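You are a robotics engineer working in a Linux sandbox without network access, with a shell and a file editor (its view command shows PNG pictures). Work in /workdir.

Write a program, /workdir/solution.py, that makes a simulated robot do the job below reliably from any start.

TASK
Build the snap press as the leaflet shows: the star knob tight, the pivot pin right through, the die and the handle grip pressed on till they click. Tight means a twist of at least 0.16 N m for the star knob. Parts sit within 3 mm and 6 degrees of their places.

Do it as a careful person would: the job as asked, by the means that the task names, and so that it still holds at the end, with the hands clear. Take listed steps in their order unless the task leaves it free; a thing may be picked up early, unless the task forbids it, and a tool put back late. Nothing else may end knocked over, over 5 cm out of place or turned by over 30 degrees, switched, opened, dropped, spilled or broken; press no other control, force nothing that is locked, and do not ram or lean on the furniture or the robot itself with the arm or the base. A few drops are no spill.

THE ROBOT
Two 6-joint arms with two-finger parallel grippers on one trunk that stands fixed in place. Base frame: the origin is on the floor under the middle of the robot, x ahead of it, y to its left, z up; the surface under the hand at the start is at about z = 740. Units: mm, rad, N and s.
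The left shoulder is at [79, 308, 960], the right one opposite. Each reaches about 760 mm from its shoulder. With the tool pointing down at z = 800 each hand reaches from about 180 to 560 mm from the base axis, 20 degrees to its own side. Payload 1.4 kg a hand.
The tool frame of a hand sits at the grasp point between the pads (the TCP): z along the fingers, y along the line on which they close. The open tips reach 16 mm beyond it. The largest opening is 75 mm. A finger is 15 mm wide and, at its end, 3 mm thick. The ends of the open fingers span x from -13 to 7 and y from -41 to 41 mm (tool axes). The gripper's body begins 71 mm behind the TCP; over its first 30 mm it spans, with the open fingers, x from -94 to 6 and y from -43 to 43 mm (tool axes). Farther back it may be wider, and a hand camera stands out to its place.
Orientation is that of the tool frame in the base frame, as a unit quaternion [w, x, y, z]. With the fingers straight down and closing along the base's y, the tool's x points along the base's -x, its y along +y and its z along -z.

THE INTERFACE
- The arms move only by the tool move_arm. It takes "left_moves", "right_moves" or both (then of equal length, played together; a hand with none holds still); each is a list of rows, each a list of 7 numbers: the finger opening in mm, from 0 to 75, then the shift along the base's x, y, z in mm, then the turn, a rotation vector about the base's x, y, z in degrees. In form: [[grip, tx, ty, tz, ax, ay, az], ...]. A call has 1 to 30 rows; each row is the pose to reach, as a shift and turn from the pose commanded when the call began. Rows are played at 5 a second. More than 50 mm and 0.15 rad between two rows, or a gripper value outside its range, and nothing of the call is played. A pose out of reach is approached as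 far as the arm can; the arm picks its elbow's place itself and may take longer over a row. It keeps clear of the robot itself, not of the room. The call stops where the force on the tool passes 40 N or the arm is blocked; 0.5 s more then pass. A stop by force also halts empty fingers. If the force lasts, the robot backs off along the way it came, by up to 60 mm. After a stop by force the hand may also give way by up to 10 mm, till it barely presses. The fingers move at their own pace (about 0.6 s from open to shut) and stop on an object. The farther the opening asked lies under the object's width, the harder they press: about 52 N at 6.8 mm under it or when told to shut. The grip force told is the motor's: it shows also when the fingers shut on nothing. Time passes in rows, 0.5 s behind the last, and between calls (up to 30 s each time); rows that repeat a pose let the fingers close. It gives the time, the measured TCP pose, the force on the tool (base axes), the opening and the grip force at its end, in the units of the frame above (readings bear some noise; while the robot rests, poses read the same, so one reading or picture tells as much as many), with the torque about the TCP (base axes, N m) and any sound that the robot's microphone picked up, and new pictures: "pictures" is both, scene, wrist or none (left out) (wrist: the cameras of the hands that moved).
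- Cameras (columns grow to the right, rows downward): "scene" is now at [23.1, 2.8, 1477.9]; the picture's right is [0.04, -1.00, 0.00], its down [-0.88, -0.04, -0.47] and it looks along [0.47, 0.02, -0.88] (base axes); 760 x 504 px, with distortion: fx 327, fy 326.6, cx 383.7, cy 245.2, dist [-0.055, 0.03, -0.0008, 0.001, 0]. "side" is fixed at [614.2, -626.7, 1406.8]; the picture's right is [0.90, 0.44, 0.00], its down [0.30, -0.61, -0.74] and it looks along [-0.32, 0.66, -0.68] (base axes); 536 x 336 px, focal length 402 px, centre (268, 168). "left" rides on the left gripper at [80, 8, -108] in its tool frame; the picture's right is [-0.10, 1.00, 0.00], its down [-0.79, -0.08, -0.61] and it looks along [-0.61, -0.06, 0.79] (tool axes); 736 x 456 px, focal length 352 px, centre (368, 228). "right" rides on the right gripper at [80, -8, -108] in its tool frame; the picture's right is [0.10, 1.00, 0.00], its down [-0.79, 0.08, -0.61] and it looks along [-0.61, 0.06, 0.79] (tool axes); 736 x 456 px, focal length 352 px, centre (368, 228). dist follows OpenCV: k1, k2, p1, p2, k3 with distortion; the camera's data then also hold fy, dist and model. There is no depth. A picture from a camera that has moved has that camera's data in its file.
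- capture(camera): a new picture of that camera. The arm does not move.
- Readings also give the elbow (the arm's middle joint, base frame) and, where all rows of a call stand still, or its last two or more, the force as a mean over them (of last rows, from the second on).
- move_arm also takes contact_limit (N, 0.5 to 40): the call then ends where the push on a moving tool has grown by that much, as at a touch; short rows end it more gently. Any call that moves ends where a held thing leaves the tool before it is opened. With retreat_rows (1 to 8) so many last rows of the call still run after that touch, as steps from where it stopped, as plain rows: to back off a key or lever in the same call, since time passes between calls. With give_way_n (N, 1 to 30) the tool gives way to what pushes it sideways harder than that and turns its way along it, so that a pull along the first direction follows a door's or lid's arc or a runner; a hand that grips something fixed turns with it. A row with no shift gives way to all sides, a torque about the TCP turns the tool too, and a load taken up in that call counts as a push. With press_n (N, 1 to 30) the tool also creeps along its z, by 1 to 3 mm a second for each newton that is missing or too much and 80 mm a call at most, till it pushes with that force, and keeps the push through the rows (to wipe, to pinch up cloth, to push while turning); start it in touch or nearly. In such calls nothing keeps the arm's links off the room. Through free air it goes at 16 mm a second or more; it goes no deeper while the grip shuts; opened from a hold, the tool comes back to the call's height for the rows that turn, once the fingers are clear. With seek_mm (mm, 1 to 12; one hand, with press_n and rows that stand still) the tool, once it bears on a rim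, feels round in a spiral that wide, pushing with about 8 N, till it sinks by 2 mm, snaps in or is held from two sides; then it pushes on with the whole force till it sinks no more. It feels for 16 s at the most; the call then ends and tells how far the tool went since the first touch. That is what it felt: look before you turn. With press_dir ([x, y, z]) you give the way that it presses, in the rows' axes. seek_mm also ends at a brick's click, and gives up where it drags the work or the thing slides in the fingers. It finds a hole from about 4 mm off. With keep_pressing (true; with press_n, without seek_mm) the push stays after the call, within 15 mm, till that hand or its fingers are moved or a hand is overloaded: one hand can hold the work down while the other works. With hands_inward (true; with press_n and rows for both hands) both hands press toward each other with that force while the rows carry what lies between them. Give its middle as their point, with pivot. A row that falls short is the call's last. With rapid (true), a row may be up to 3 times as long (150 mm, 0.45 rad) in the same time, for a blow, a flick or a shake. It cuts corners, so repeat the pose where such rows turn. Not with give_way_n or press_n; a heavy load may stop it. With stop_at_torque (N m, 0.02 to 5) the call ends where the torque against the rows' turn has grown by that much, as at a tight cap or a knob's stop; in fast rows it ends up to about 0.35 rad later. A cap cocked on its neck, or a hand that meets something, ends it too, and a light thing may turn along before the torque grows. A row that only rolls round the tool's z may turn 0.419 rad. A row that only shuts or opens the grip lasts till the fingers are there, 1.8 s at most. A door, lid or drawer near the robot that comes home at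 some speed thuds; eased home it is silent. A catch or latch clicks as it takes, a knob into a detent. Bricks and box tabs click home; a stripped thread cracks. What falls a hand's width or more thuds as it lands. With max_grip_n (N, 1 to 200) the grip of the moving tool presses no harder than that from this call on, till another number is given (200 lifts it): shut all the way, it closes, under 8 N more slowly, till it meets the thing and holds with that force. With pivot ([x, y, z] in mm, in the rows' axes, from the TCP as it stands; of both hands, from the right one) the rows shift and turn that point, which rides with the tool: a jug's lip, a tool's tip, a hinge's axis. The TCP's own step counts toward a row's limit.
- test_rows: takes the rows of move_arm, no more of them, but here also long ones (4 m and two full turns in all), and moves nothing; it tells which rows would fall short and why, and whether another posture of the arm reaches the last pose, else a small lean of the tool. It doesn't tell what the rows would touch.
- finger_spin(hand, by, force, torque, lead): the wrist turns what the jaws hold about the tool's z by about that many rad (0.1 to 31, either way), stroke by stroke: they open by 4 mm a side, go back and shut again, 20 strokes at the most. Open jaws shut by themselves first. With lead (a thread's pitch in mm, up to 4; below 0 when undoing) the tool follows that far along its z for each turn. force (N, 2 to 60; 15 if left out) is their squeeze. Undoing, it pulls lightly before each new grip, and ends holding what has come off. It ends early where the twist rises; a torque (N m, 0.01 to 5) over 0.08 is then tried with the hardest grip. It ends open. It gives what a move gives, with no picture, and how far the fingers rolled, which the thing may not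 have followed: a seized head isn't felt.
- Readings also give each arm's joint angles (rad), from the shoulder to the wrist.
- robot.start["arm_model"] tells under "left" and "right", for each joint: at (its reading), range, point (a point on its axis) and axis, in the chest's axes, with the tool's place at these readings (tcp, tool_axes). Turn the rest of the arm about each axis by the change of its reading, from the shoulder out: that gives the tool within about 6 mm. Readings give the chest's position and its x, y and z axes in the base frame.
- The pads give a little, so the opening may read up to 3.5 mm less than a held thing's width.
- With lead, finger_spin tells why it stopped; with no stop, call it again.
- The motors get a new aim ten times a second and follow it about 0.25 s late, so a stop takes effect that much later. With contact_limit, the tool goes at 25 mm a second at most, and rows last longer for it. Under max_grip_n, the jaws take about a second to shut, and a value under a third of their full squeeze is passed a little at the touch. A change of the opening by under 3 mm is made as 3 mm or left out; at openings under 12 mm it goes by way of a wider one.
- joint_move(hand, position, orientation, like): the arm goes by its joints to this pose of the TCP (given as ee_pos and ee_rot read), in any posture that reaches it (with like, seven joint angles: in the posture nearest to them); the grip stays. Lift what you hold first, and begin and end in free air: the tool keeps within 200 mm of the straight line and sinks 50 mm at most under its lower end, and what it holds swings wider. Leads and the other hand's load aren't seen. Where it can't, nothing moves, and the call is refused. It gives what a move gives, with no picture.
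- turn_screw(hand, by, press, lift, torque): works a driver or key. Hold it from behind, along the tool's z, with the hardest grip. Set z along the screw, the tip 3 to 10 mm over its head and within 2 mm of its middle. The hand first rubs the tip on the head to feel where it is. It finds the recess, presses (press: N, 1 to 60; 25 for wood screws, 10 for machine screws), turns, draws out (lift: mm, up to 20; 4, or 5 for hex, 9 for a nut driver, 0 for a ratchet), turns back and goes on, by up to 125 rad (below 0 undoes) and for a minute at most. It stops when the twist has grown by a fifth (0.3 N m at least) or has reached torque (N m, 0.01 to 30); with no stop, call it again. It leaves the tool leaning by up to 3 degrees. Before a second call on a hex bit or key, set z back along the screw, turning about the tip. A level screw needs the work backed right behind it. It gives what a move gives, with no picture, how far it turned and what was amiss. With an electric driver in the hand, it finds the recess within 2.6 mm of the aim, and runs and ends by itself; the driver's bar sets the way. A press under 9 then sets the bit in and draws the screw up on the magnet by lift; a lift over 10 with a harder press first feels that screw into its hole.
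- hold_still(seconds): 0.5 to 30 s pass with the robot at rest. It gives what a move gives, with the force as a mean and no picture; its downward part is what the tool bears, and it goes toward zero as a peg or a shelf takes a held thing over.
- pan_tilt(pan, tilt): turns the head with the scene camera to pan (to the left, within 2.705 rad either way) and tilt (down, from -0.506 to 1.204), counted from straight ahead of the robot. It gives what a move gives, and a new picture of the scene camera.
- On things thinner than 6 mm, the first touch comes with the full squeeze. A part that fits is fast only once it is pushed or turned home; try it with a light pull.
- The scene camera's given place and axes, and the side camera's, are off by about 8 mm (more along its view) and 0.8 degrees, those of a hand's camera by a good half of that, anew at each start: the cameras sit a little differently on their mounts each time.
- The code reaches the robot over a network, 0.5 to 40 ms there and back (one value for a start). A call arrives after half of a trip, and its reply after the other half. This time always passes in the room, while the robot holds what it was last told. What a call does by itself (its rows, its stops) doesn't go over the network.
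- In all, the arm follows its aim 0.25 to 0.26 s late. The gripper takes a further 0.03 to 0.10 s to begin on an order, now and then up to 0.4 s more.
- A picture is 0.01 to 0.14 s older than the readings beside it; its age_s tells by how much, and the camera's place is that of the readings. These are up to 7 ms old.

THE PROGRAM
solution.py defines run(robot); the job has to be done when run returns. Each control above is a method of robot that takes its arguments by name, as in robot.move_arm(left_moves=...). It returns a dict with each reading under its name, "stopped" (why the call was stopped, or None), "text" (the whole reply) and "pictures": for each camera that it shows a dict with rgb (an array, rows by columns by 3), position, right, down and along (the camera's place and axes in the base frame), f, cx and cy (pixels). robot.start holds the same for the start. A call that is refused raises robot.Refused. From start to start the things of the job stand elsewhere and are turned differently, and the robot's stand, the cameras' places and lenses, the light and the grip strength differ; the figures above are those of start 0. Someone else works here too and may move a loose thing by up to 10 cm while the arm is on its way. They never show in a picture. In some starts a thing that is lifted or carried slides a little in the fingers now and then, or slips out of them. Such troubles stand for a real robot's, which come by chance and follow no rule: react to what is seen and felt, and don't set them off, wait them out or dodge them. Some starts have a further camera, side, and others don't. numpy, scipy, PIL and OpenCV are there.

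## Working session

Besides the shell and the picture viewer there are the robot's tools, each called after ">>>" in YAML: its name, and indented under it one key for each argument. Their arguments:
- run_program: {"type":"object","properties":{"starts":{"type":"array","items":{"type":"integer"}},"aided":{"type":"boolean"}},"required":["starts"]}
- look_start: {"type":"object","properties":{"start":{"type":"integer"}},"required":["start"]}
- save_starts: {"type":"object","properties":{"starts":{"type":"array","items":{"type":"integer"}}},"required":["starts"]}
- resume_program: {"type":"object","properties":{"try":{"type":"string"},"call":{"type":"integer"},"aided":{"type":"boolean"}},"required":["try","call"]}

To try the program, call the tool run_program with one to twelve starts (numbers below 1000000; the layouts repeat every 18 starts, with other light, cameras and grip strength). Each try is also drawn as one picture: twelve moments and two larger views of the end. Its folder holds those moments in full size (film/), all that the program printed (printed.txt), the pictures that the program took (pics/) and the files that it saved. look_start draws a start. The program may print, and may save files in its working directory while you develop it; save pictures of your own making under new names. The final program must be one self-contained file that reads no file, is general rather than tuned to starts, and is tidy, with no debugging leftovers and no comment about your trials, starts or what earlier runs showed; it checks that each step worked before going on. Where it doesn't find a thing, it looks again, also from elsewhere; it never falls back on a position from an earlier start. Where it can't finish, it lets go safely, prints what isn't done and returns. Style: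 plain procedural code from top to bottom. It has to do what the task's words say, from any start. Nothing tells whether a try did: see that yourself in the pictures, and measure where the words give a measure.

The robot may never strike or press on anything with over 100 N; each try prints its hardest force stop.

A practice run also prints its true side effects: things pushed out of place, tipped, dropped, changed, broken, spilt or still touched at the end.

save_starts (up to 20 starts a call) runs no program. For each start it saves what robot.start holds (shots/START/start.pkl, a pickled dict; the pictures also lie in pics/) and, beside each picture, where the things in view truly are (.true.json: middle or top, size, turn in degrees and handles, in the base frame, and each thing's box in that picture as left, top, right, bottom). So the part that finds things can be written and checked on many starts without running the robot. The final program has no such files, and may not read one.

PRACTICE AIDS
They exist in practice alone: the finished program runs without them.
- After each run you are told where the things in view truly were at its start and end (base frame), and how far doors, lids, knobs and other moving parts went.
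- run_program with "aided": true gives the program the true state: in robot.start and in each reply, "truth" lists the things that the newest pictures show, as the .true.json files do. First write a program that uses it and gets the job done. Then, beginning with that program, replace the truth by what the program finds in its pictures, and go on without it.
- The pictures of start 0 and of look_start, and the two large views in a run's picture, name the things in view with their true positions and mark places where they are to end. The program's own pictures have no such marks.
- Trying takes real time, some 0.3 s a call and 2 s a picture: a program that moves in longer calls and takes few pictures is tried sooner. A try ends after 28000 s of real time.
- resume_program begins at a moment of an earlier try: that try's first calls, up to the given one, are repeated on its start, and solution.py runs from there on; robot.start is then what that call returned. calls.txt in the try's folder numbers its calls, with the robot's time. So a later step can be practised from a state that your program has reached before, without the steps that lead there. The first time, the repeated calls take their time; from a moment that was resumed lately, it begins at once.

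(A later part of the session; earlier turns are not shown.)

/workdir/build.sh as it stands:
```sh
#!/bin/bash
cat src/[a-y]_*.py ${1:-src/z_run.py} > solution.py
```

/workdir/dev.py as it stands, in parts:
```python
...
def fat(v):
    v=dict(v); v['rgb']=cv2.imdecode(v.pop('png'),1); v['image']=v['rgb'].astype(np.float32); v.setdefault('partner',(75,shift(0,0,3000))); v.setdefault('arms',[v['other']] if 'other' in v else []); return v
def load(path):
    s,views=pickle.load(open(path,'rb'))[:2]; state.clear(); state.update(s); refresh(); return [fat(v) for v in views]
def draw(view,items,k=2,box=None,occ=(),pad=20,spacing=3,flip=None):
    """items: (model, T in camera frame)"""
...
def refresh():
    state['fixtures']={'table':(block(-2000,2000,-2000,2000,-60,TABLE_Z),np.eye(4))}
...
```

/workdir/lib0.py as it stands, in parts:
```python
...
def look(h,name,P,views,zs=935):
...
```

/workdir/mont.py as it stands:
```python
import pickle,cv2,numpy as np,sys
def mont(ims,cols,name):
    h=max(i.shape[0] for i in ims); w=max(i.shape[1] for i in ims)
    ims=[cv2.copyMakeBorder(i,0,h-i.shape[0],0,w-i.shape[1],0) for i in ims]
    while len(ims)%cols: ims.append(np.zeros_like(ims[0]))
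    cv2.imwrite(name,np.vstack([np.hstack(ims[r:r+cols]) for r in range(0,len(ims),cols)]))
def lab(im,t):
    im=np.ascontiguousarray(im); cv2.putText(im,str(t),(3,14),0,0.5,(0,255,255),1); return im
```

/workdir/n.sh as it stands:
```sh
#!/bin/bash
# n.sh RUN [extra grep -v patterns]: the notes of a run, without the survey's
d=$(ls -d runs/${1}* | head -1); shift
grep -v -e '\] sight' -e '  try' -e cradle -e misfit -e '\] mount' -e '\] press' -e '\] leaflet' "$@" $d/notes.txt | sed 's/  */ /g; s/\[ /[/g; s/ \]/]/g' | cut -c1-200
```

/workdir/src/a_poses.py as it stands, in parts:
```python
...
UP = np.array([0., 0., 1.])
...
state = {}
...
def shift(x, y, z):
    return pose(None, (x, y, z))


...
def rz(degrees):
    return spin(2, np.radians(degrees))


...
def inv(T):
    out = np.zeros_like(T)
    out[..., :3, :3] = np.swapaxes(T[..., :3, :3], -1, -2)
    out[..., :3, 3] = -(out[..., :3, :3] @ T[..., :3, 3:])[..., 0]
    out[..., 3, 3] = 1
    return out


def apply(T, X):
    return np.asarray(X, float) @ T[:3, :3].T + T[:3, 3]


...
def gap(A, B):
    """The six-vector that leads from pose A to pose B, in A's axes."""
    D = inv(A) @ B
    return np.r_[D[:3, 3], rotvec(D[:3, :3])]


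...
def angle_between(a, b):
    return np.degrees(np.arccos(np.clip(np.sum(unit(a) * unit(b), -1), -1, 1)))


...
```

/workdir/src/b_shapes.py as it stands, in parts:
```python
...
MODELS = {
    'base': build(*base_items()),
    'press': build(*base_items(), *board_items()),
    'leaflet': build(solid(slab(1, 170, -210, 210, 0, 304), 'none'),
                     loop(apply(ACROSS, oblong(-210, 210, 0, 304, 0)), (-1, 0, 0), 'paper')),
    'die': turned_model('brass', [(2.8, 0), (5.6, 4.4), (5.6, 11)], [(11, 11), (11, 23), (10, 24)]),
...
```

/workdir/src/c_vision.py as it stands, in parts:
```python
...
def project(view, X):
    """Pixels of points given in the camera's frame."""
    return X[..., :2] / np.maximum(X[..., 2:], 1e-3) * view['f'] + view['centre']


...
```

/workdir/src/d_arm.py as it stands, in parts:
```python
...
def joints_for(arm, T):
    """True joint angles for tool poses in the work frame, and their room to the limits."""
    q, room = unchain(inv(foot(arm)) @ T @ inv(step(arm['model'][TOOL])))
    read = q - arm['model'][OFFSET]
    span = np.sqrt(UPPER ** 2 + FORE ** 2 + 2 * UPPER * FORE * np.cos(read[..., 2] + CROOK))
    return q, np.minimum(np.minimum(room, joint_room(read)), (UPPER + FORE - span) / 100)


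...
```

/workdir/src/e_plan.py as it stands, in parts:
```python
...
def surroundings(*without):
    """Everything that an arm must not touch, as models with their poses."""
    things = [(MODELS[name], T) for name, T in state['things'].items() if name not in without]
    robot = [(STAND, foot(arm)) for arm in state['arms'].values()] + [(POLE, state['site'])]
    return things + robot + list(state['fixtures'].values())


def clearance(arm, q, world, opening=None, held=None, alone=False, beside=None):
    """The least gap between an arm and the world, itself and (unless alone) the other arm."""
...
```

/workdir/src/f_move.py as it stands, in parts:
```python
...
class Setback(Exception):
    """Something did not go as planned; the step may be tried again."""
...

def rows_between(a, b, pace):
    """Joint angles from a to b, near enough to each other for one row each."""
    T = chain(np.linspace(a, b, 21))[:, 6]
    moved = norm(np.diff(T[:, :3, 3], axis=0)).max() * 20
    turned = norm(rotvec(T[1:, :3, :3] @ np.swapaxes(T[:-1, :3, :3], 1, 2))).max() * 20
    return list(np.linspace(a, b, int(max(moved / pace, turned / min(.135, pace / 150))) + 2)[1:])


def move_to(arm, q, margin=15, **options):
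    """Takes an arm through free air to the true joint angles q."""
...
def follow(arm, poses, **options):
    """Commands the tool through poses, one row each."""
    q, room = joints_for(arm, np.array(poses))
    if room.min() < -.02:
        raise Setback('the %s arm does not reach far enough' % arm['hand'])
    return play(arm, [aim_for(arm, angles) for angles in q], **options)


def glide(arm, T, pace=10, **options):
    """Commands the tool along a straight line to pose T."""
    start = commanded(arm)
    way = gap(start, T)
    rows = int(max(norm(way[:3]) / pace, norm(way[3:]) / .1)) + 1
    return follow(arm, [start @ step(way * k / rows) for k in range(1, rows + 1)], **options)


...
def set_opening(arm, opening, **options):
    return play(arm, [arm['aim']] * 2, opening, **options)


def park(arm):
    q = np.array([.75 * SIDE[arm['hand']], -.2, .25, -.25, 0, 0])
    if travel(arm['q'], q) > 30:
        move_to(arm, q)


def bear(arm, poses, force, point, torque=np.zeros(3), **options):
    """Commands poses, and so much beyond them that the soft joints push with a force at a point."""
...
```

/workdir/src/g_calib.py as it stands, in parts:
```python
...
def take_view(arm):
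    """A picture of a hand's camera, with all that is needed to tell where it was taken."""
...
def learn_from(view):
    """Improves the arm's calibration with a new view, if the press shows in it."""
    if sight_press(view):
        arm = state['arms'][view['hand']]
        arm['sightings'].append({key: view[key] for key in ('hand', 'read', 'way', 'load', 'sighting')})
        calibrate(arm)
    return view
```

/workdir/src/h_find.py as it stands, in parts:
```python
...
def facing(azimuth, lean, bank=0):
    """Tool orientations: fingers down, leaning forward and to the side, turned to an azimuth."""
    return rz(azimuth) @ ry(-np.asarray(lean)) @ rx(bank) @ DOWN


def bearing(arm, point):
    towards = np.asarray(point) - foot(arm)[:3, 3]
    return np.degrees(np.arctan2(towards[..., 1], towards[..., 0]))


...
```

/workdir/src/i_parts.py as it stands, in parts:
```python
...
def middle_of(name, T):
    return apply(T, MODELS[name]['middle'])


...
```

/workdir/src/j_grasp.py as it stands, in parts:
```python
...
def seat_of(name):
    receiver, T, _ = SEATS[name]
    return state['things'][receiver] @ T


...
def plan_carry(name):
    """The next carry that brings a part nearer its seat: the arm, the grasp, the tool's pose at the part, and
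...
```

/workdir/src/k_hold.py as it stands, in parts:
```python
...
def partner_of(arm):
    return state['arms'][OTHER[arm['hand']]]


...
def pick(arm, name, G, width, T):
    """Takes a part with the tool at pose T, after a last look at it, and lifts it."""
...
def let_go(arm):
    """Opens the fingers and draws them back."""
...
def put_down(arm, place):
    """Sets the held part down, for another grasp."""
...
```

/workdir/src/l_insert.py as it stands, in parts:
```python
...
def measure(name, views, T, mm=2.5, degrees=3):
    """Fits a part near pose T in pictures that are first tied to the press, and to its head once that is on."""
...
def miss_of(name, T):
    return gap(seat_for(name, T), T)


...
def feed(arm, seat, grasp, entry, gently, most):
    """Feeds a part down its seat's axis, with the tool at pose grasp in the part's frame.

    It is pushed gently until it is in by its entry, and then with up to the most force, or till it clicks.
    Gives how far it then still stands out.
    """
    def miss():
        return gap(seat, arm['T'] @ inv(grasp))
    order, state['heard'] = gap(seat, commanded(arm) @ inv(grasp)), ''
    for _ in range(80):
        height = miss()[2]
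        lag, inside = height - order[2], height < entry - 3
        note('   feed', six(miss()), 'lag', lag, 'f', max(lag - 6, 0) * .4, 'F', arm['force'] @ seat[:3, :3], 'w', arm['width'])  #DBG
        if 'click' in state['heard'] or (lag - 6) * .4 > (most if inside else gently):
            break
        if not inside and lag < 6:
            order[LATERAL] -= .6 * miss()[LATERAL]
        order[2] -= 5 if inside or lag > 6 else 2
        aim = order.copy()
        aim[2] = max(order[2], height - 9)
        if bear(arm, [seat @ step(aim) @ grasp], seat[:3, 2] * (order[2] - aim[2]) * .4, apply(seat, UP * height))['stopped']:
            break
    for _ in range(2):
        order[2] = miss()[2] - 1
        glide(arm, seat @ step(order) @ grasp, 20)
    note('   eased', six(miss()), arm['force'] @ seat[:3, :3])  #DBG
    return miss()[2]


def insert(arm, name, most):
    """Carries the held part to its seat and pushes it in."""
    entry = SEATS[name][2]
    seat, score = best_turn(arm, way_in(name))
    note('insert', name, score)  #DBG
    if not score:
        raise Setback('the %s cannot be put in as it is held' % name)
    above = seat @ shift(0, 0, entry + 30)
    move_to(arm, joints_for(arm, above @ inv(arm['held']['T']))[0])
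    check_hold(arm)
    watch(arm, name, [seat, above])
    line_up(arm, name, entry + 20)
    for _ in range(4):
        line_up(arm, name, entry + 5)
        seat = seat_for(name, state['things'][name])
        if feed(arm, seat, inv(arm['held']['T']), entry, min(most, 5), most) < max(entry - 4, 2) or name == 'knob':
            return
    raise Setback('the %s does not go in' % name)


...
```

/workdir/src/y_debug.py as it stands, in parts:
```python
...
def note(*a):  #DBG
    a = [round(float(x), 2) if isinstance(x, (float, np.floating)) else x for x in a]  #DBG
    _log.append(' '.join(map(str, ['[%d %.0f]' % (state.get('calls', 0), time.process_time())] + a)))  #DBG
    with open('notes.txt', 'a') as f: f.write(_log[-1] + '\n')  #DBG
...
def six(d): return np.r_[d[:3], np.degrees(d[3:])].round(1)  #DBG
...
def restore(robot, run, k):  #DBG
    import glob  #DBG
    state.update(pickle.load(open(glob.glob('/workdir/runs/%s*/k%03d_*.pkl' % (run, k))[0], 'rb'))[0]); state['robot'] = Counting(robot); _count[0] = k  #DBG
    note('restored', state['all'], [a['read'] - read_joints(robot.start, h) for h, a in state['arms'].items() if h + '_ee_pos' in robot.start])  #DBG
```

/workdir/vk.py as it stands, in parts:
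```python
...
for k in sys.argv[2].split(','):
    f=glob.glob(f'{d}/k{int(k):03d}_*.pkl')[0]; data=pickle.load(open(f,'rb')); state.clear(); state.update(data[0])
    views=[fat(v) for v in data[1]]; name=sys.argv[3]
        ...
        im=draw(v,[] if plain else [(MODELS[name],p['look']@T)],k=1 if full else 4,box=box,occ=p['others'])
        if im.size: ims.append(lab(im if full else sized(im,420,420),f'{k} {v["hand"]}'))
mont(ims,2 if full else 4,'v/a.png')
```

```bash
cd /workdir
cat > src/m_knob.py <<'E'


# ------------------------------------------------------------------ screwing the knob down

PITCH, THREAD = 1.25, 7.5
TWIST = .38


def plan_strokes():
    """The arm, the grasp and the azimuths with which the knob on its stud is turned best."""
    seat, world, options = seat_of('knob'), surroundings('knob'), []
    for arm in state['arms'].values():
        azimuths = bearing(arm, seat[:3, 3]) + np.arange(150, -151, -5)
        for lean in range(10, 56, 5):
            G = shift(0, 0, 16) @ facing(0, lean) @ shift(3, 0, -3)
            q, room = joints_for(arm, np.array([seat @ shift(0, 0, z) @ rz(azimuths) @ G for z in (0, THREAD)]))
            room = np.minimum(room.min(0), clearance(arm, q[0], world, 48, alone=True) / 15)
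            for count in range(9, 26, 2):
                least = np.lib.stride_tricks.sliding_window_view(room, count).min(1)
                score = min(least.max(), .2) * count ** .5 * (1 - lean / 150)
                options.append((score, arm, G, azimuths[least.argmax():][:count]))
    return max(options, key=lambda option: option[0])[1:]


def tighten():
    """Runs the knob down with a light grip, which slips at the stop, and then tightens it with a firm one."""
    seat, (arm, G, azimuths) = seat_of('knob'), plan_strokes()
    note('strokes', arm['hand'], azimuths[[0, -1]], angle_between(-UP, G[:3, 2]))  #DBG
    height, free, firm, twist = min(miss_of('knob', state['things']['knob'])[2], THREAD), [], False, 0

    def at(azimuth):
        return seat @ shift(0, 0, max(height, 0)) @ rz(azimuth) @ G
    park(partner_of(arm))
    set_opening(arm, 46)
    move_to(arm, joints_for(arm, at(azimuths[0]) @ shift(0, 0, -45))[0])
    learn_from(take_view(arm))
    glide(arm, at(azimuths[0]))
    while twist < TWIST and height > -THREAD:
        set_opening(arm, 0, max_grip_n=200 if firm else 10)
        if arm['width'] < 25:
            break
        azimuth = azimuths[0] if firm else azimuths[-1]
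        if not firm:
            bear(arm, [at(a) for a in azimuths], -2 * UP * (len(free) < 4), seat[:3, 3])
        while azimuth > azimuths[-1] and twist < TWIST:
            azimuth -= 1.5 if twist > .1 else 2.5
            follow(arm, [at(azimuth)] * 2)
            twist = arm['moment'][2] - np.median(free or .08)
            note('  firm', azimuth, twist, six(gap(at(azimuth) @ inv(G), arm['T'] @ inv(G))))  #DBG
        note('  stroke', height, arm['moment'][2], arm['width'], six(gap(at(azimuth) @ inv(G), arm['T'] @ inv(G))))  #DBG
        free += [arm['moment'][2]] * (len(free) < 8 and height > 3)
        height -= PITCH * (azimuths[0] - azimuth) / 360
        firm = arm['moment'][2] > np.median(free or .08) + .1 or height < -1.5
        glide(arm, arm['T'])
        set_opening(arm, 46)
        if twist < TWIST:
            follow(arm, [at(a) for a in azimuths[::-1]])
    set_opening(arm, 46, max_grip_n=200)
    glide(arm, arm['T'] @ shift(0, 0, -45))
    state['things']['knob'] = seat @ shift(0, 0, max(height, 0))
    if twist < TWIST:
        raise Setback('the knob does not get tight')
E
sed -i "s/'click' in state\['heard'\]/clicked()/" src/l_insert.py
sed -i "s/ or name == 'knob':/:/" src/l_insert.py
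python3 - <<'E'
import re
p='/workdir/src/f_move.py'; s=open(p).read()
s=s.replace('''def rows_between(''','''def clicked():
    return 'heard: snap' in state['heard'] or 'heard: click' in state['heard']


def rows_between(''')
open(p,'w').write(s)
E
grep -h "heard" runs/018*/notes.txt | head -3
cat > body.py <<'E'

def fetch(name):
    for _ in range(4):
        arm, G, width, T, place = plan_carry(name)
        pick(arm, name, G, width, T)
        if place is None:
            return arm
        put_down(arm, place)

def both(arm):
    return [take_view(arm), take_view(partner_of(arm))]

def run(robot):
    restore(robot, '020', 44)
    arm = state['arms']['right']
    glide(arm, arm['T'] @ shift(0, 0, -45))
    state['things']['knob'] = seat_of('knob')
    for name, most in (('spring', 2), ('ram', 4), ('lever', 3), ('pin', 3)):
        arm = fetch(name)
        insert(arm, name, most)
        T = measure(name, both(arm), state['things'][name])['T']
        let_go(arm)
        state['things'][name] = measure(name, both(arm), T)['T']
E
./build.sh body.py
```

```text
[99 6] TEXT ['heard: snap'] {}
```

>>> resume_program:
  try: "020_start22"
  call: 594

```text
start 22: the program crashed; ended at 885 s after 117 calls; force stops 0; side effects: press spring is still touched; picture: runs/022_start22/film.png
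truly, at the start (base frame, mm): press head middle [572.0, -143.0, 792.0], turned -99.0 degrees; return spring middle [303.0, 2.0, 759.0], turned -112.0 degrees; press ram middle [519.0, 298.0, 794.0], turned -19.0 degrees; press lever middle [430.0, -237.0, 769.0], turned 71.0 degrees; pivot pin middle [350.0, -280.0, 767.0], turned -90.0 degrees; lower die middle [362.0, 314.0, 761.0], turned -107.0 degrees; star knob middle [381.0, -223.0, 760.0], turned -46.0 degrees; handle grip middle [435.0, 220.0, 766.0], turned 177.0 degrees; snap press work board middle [435.0, 0.0, 759.0], turned -90.0 degrees; snap press base middle [485.0, 3.0, 814.0], turned -90.0 degrees
truly, at the end (base frame, mm): press head middle [485.0, -10.0, 877.0], turned -90.0 degrees; return spring middle [478.0, 39.0, 883.0], turned -73.0 degrees; press ram middle [519.0, 298.0, 794.0], turned -19.0 degrees; press lever middle [430.0, -237.0, 769.0], turned 74.0 degrees; pivot pin middle [350.0, -280.0, 767.0], turned -90.0 degrees; lower die middle [485.0, 41.0, 779.0], turned -147.0 degrees; star knob middle [485.0, -59.0, 875.0], turned -4.0 degrees; handle grip middle [435.0, 220.0, 766.0], turned 177.0 degrees; snap press work board middle [435.0, 0.0, 759.0], turned -90.0 degrees; snap press base middle [485.0, 3.0, 814.0], turned -90.0 degrees; snap press leaflet middle [760.0, -74.0, 873.0], turned -87.0 degrees
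truly, parts that move: pink mailer right inner wall turns from 90 (shut) to 0 (open) degrees: 0 at the start, 0 to 0 on the way, 0 at the end; pink mailer right wall top turns from 90 (shut) to 0 (open) degrees: 0 at the start, 0 to 0 on the way, 0 at the end
Traceback (most recent call last):
  File "solution.py", line 2061, in run
    insert(arm, name, most)
    ~~~~~~^^^^^^^^^^^^^^^^^
  File "solution.py", line 1909, in insert
    raise Setback('the %s does not go in' % name)
<run_path>.Setback: the spring does not go in
```

```bash
cd /workdir; ./n.sh 022 -e anchor -e feed | cut -c1-170 | head -40; python3 vk.py 022 45,46,47,48,49 spring >/dev/null
```

```text
[511 0] restored 594 [array([-0., -0., -0., -0., -0., 0.]), array([0., -0., -0., -0., 0., -0.])]
[512 2] plan spring left direct score 0.74 start 1.0 goal 0.9 sure 0.82 w 28.0 lean 27.46 best [1. 1.] [1. 0.16]
[515 3] last look spring k045@599 0.54 49 [-2.19 -0.38 -0.57]
[524 3] at grasp [0.3 -1.1 1. 0.2 -0. -0.1] [-0.3 0. -1.]
[526 3] hold spring k046@611 w 27.7 score 0.53 52 [-1. -0.2 1.1 -0.8 2. 0.5] F [1.4 -0.9 -1.1]
[526 3] insert spring 0.96
[527 3] hold spring k047@613 w 27.7 score 0.68 51 [-0.5 0.4 0.9 -0.6 0.2 0.1] F [-1.1 0.5 -1.2]
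[530 5] watch [-147.82 -11.45 -26.6] own [10.04 129.74 97.15] 785
[533 5] measure spring k048@622 0.49 [48, 48] [0.64 0.39] by [-1.1 1. 1.5 2.4 7.1 0.2] seat [-1.8 1. 22.8 2.3 6.2 0.]
[538 5] measure spring k049@629 0.54 [47, 45] [0.67 0.46] by [0.3 0.3 0.1 0.2 2.5 -0.1] seat [-0.2 1.6 25.9 0.4 2. 0.]
[540 5] measure spring k050@633 0.55 [47, 46] [0.65 0.49] by [0.2 -0.2 0.8 0.4 0.9 0.5] seat [-0.1 -0.1 25.3 0.3 1. 0.]
[542 6] measure spring k051@637 0.52 [47, 56] [0.61 0.49] by [-1.4 -0.3 -0. -1.9 1.3 0.5] seat [-1.8 0.2 8.9 -1.7 1. -0.]
[546 6] measure spring k052@643 0.47 [47, 54] [0.67 0.34] by [-2.1 1.3 0. 1.9 1.5 0.9] seat [-2.3 1.6 9.5 1.8 1.3 0.]
[549 6] measure spring k053@648 0.53 [49, 55] [0.68 0.45] by [0.2 0.5 0.5 -1.1 0.1 1.] seat [-0.5 0.6 9.3 -1.4 0.2 -0.]
[556 6] eased [-0.5 -1.5 8.8 -0.4 -0.2 0.1] [-1.66 -1.12 -0.39]
[561 6] measure spring k054@662 0.47 [48, 58] [0.64 0.35] by [0.3 -0.1 -0.9 -1.8 -0.5 0.6] seat [0.7 0.5 8.4 -1.5 -0.8 0.]
[569 6] eased [1.3 -1.8 5.8 -0.1 0.1 -0.2] [-2.84 -3.64 -1.37]
[572 6] measure spring k055@675 0.43 [49, 56] [0.61 0.3] by [-2.1 1.4 1.1 0.7 6.3 0.] seat [-1.5 0.6 10.4 0.6 6.4 -0.]
[575 7] measure spring k056@680 0.42 [48, 55] [0.54 0.34] by [-0.8 -0.2 0. 2.8 0.6 -0.] seat [-0.5 0.8 8.6 2.9 0.6 0.]
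[577 7] measure spring k057@684 0.51 [50, 52] [0.6 0.47] by [-2. 0. 0.8 -0.1 0. -0.8] seat [-2.6 0.3 9.3 -0. -0.1 -0.]
[582 7] measure spring k058@691 0.43 [51, 53] [0.5 0.4] by [0.2 0.6 0.1 3.2 -1.9 0.5] seat [-0.1 1.4 10. 2.8 -2. -0.]
[587 7] eased [0.4 -3.2 10.2 -0.2 -0.3 -0.2] [-0.04 2.61 -0.22]
[590 7] measure spring k059@701 0.46 [49, 53] [0.54 0.42] by [-0.1 1.2 -0. 2.1 2.6 0.1] seat [0.5 1.6 9.1 2.2 2.4 0.]
[593 8] measure spring k060@706 0.44 [50, 54] [0.54 0.38] by [0.1 -0. 0.2 -0.1 1.1 0.] seat [0.8 -0.1 9.5 -0.1 1.2 0.]
[598 8] eased [-0.6 -3.2 9.8 -0.9 0.1 -0.1] [0.69 -1.85 -0.28]
```

View /workdir/v/a.png

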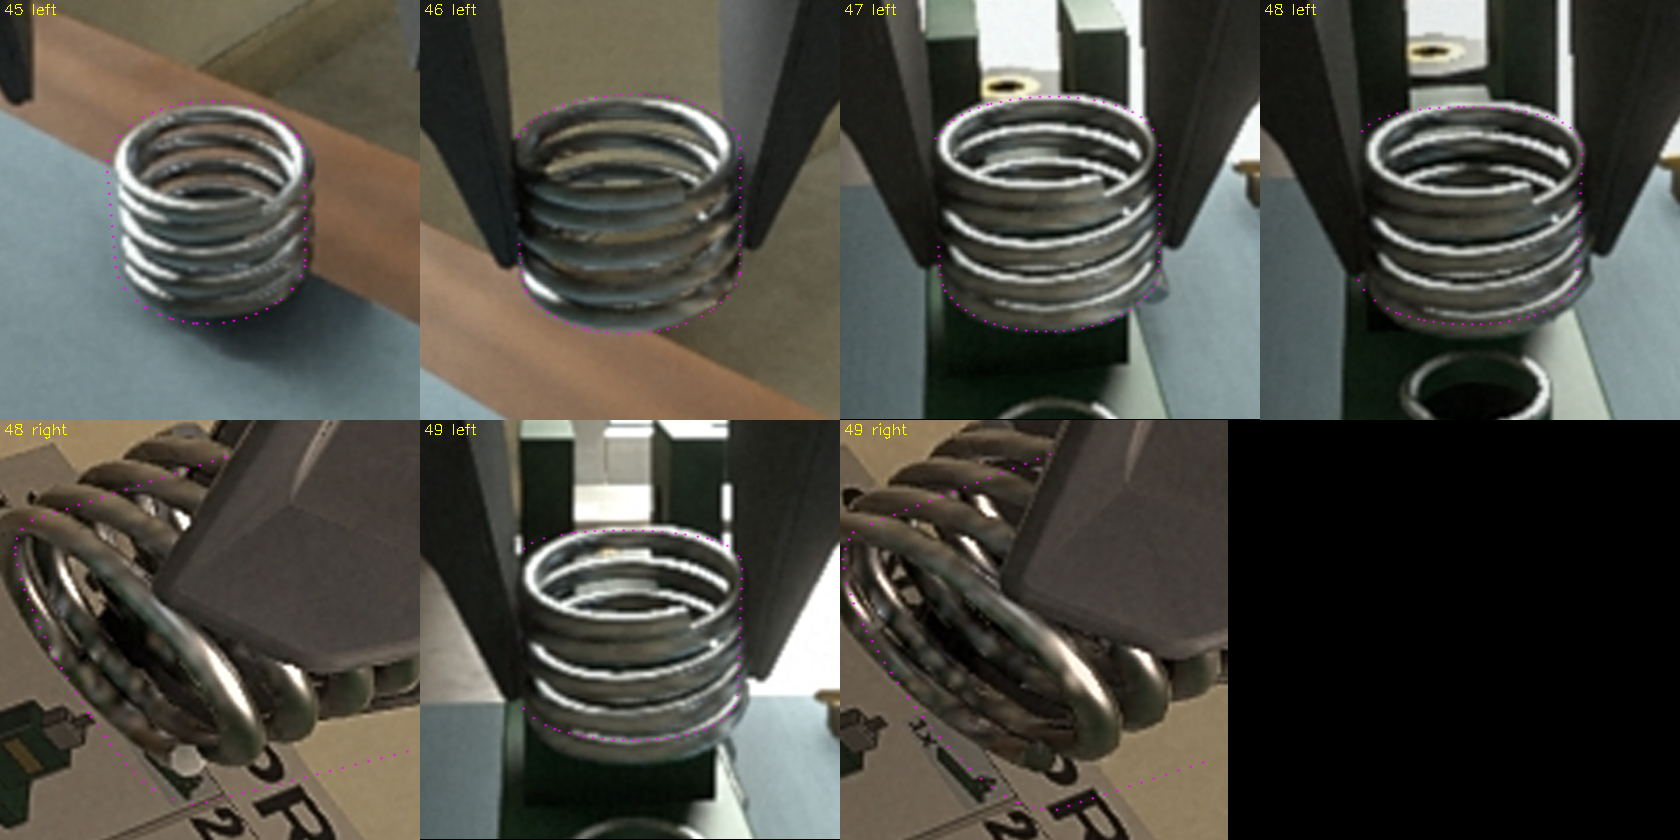

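```bash
cd /workdir; cat > vm.py <<'E'
"""vm.py RUN k,k name [-z]: re-runs measure on kept views and draws all outlines"""
from dev import *
import dev, sys
d=sorted(glob.glob('runs/'+sys.argv[1]+'*'))[0]; ims=[]; name=sys.argv[3]
dev.keep=lambda *a:''
for k in sys.argv[2].split(','):
    data=pickle.load(open(glob.glob(f'{d}/k{int(k):03d}_*.pkl')[0],'rb')); state.clear(); state.update(data[0]); refresh()
    views=[fat(v) for v in data[1]]
    found=measure(name,views,data[2]); print(k,'head',six(gap(seat_of('head'),state['things']['head'])),'middle',middle_of(name,found['T']))
    for e in found['each']:
        p=e['shot']; v=p['view']; look=p['look']
        items=[(MODELS[name],look@found['T'])]+[(MODELS[n.replace('press','base')],look@state['things'][n]) for n in ('head','press','lever') if n!=name]+p['others'][-2:]
        c=project(v,apply(look,middle_of(name,found['T']))); r=130
        im=draw(v,items,k=2,box=(max(c[0]-r,0),max(c[1]-r,0),c[0]+r,c[1]+r)) if '-z' in sys.argv else draw(v,items,k=1)
        ims.append(lab(im,f'{k} {v["hand"]}'))
mont(ims,3 if '-z' in sys.argv else 2,'v/a.png')
E
python3 vm.py 022 48,60 spring
```

```text
   anchor left 0.45 66 [-0.3  0.5 -0.  -0.1  0.1 -0.1]
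   anchor right 0.62 128 [-0.9  0.9  0.2  0.2 -0.1 -0. ]
   anchor left 0.36 136 [-0.2 -1.  -0.7  0.3  0.1 -0. ]
   anchor right 0.63 142 [ 0.3 -0.3 -0.7  0.3 -0.3  0.1]
measure spring  0.52 [49, 48] [0.69 0.38] by [-0.7  0.5  1.2  1.7  1.6  0.8] seat [-1.7  0.7 22.1  1.4  0.4  0. ]
48 head [-0.4 -0.1  1.3 -0.4 -0.3 -0.1] middle [  0.01  41.96 147.72]
   anchor left 0.32 45 [-0.   0.1 -0.7  0.1 -0.  -0.1]
   anchor right 0.59 125 [-0.3  0.3  0.4  0.2 -0.1 -0.1]
   anchor left 0.53 153 [-0.1  0.6 -0.5  0.3  0.3 -0. ]
   anchor right 0.63 145 [-0.7 -2.3 -0.3  0.1 -0.2 -0.4]
measure spring  0.46 [50, 54] [0.54 0.42] by [ 0.5  0.   0.1 -0.1  1.1 -0.7] seat [ 1.2 -0.1  9.5 -0.1  1.2 -0. ]
60 head [-0.4 -0.4  0.3  0.2 -0.4 -0.1] middle [ -0.64  38.05 135.05]
```

View /workdir/v/a.png

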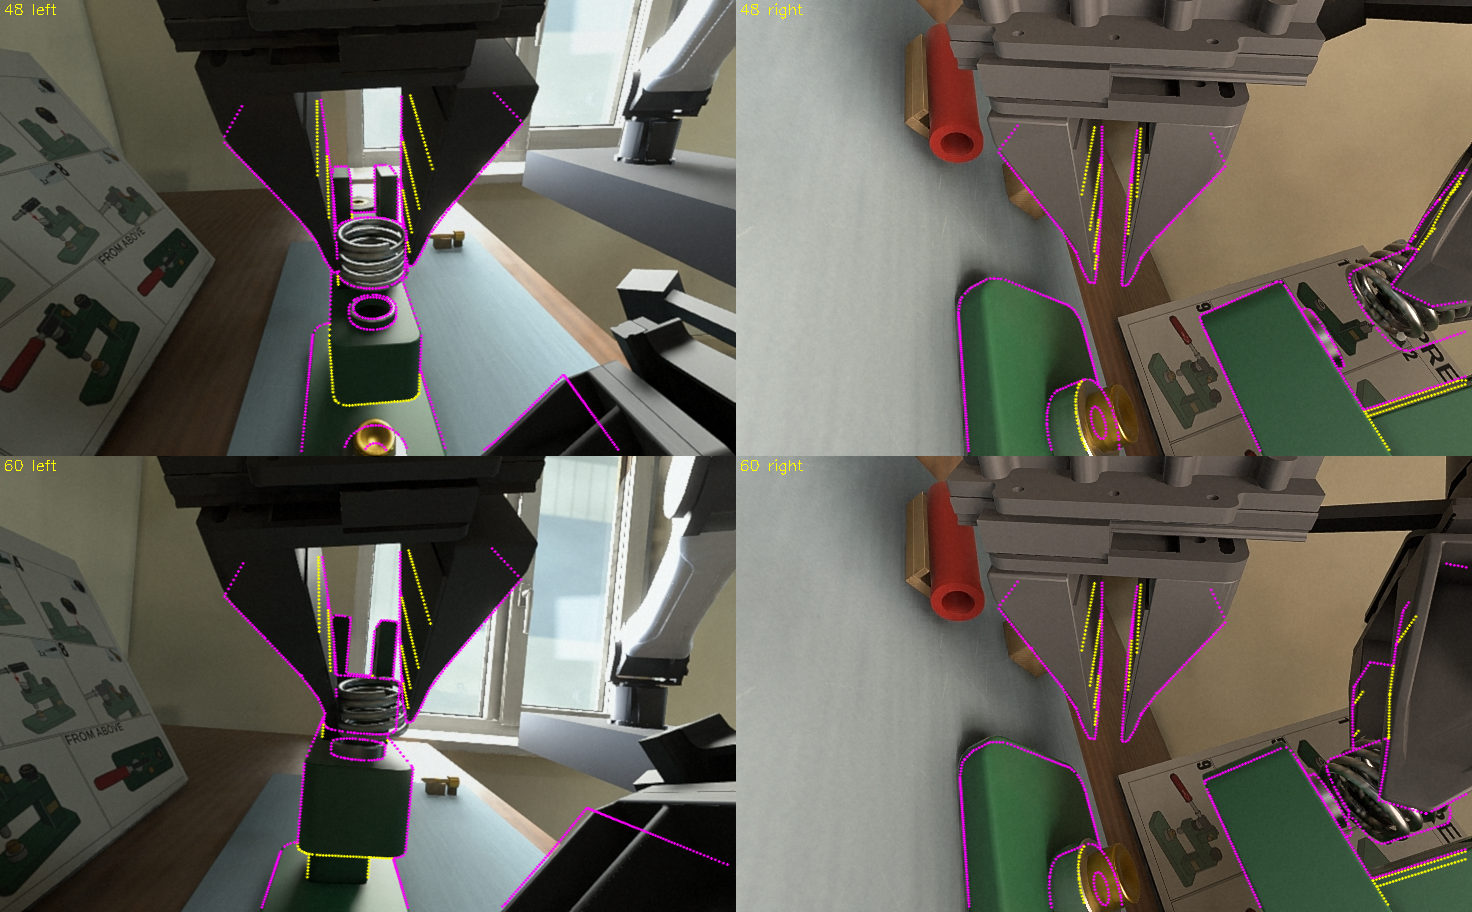

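```bash
cd /workdir; ./n.sh 022 -e anchor | grep -e feed -e eased | cut -c1-170 | head -16
```

```text
[549 6] feed [-0.5 0.6 9.3 -1.4 0.2 -0.] lag -0.33 f 0.0 F [-1.03 -2.36 -1.18] w 27.7
[550 6] feed [0. 1.1 9.5 -0.5 -0.1 0.] lag 1.87 f 0.0 F [1.7 3.63 2.27] w 27.7
[551 6] feed [-0.1 1.1 9.1 -0.3 -0.3 -0.] lag 3.49 f 0.0 F [0.59 3.58 1.07] w 27.7
[552 6] feed [0.7 0.3 9.5 0.2 -0.6 0.2] lag 5.94 f 0.0 F [0.77 4.98 2.36] w 27.7
[553 6] feed [0.6 0.4 8.8 0.2 -0.6 0.2] lag 7.17 f 0.47 F [-0.94 -0.75 0.61] w 27.7
[554 6] feed [0.5 0.5 8.3 0.2 -0.5 0.1] lag 11.72 f 2.29 F [-0.54 -0.95 3.41] w 27.7
[556 6] eased [-0.5 -1.5 8.8 -0.4 -0.2 0.1] [-1.66 -1.12 -0.39]
[561 6] feed [0.7 0.5 8.4 -1.5 -0.8 0.] lag -0.52 f 0.0 F [0.63 3.59 2.57] w 27.7
[562 6] feed [0.4 0.5 8. -0.8 -1. 0.1] lag 1.0 f 0.0 F [0.15 2.32 2.98] w 27.7
[563 6] feed [0.8 0.5 7.9 -0.5 -0.7 -0.] lag 2.95 f 0.0 F [-0.82 -0.32 3.4] w 27.7
[564 6] feed [1. 0.5 8.2 -0.3 -0.6 0.] lag 5.27 f 0.0 F [1.74 6.82 2.15] w 27.7
[565 6] feed [1.1 0.2 7.4 -0.2 -0.5 -0.1] lag 6.46 f 0.18 F [-0.02 1.22 2.89] w 27.7
[566 6] feed [1.7 -0.5 5.6 0.2 0. -0.2] lag 9.63 f 1.45 F [0.03 0.42 3.2] w 27.4
[567 6] feed [1.7 -0.7 4.8 0.2 0.1 -0.2] lag 13.83 f 3.13 F [-0.11 1.25 5.99] w 27.1
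[569 6] eased [1.3 -1.8 5.8 -0.1 0.1 -0.2] [-2.84 -3.64 -1.37]
[582 7] feed [-0.1 1.4 10. 2.8 -2. -0.] lag 3.29 f 0.0 F [0.6 3.37 0.47] w 27.1
```

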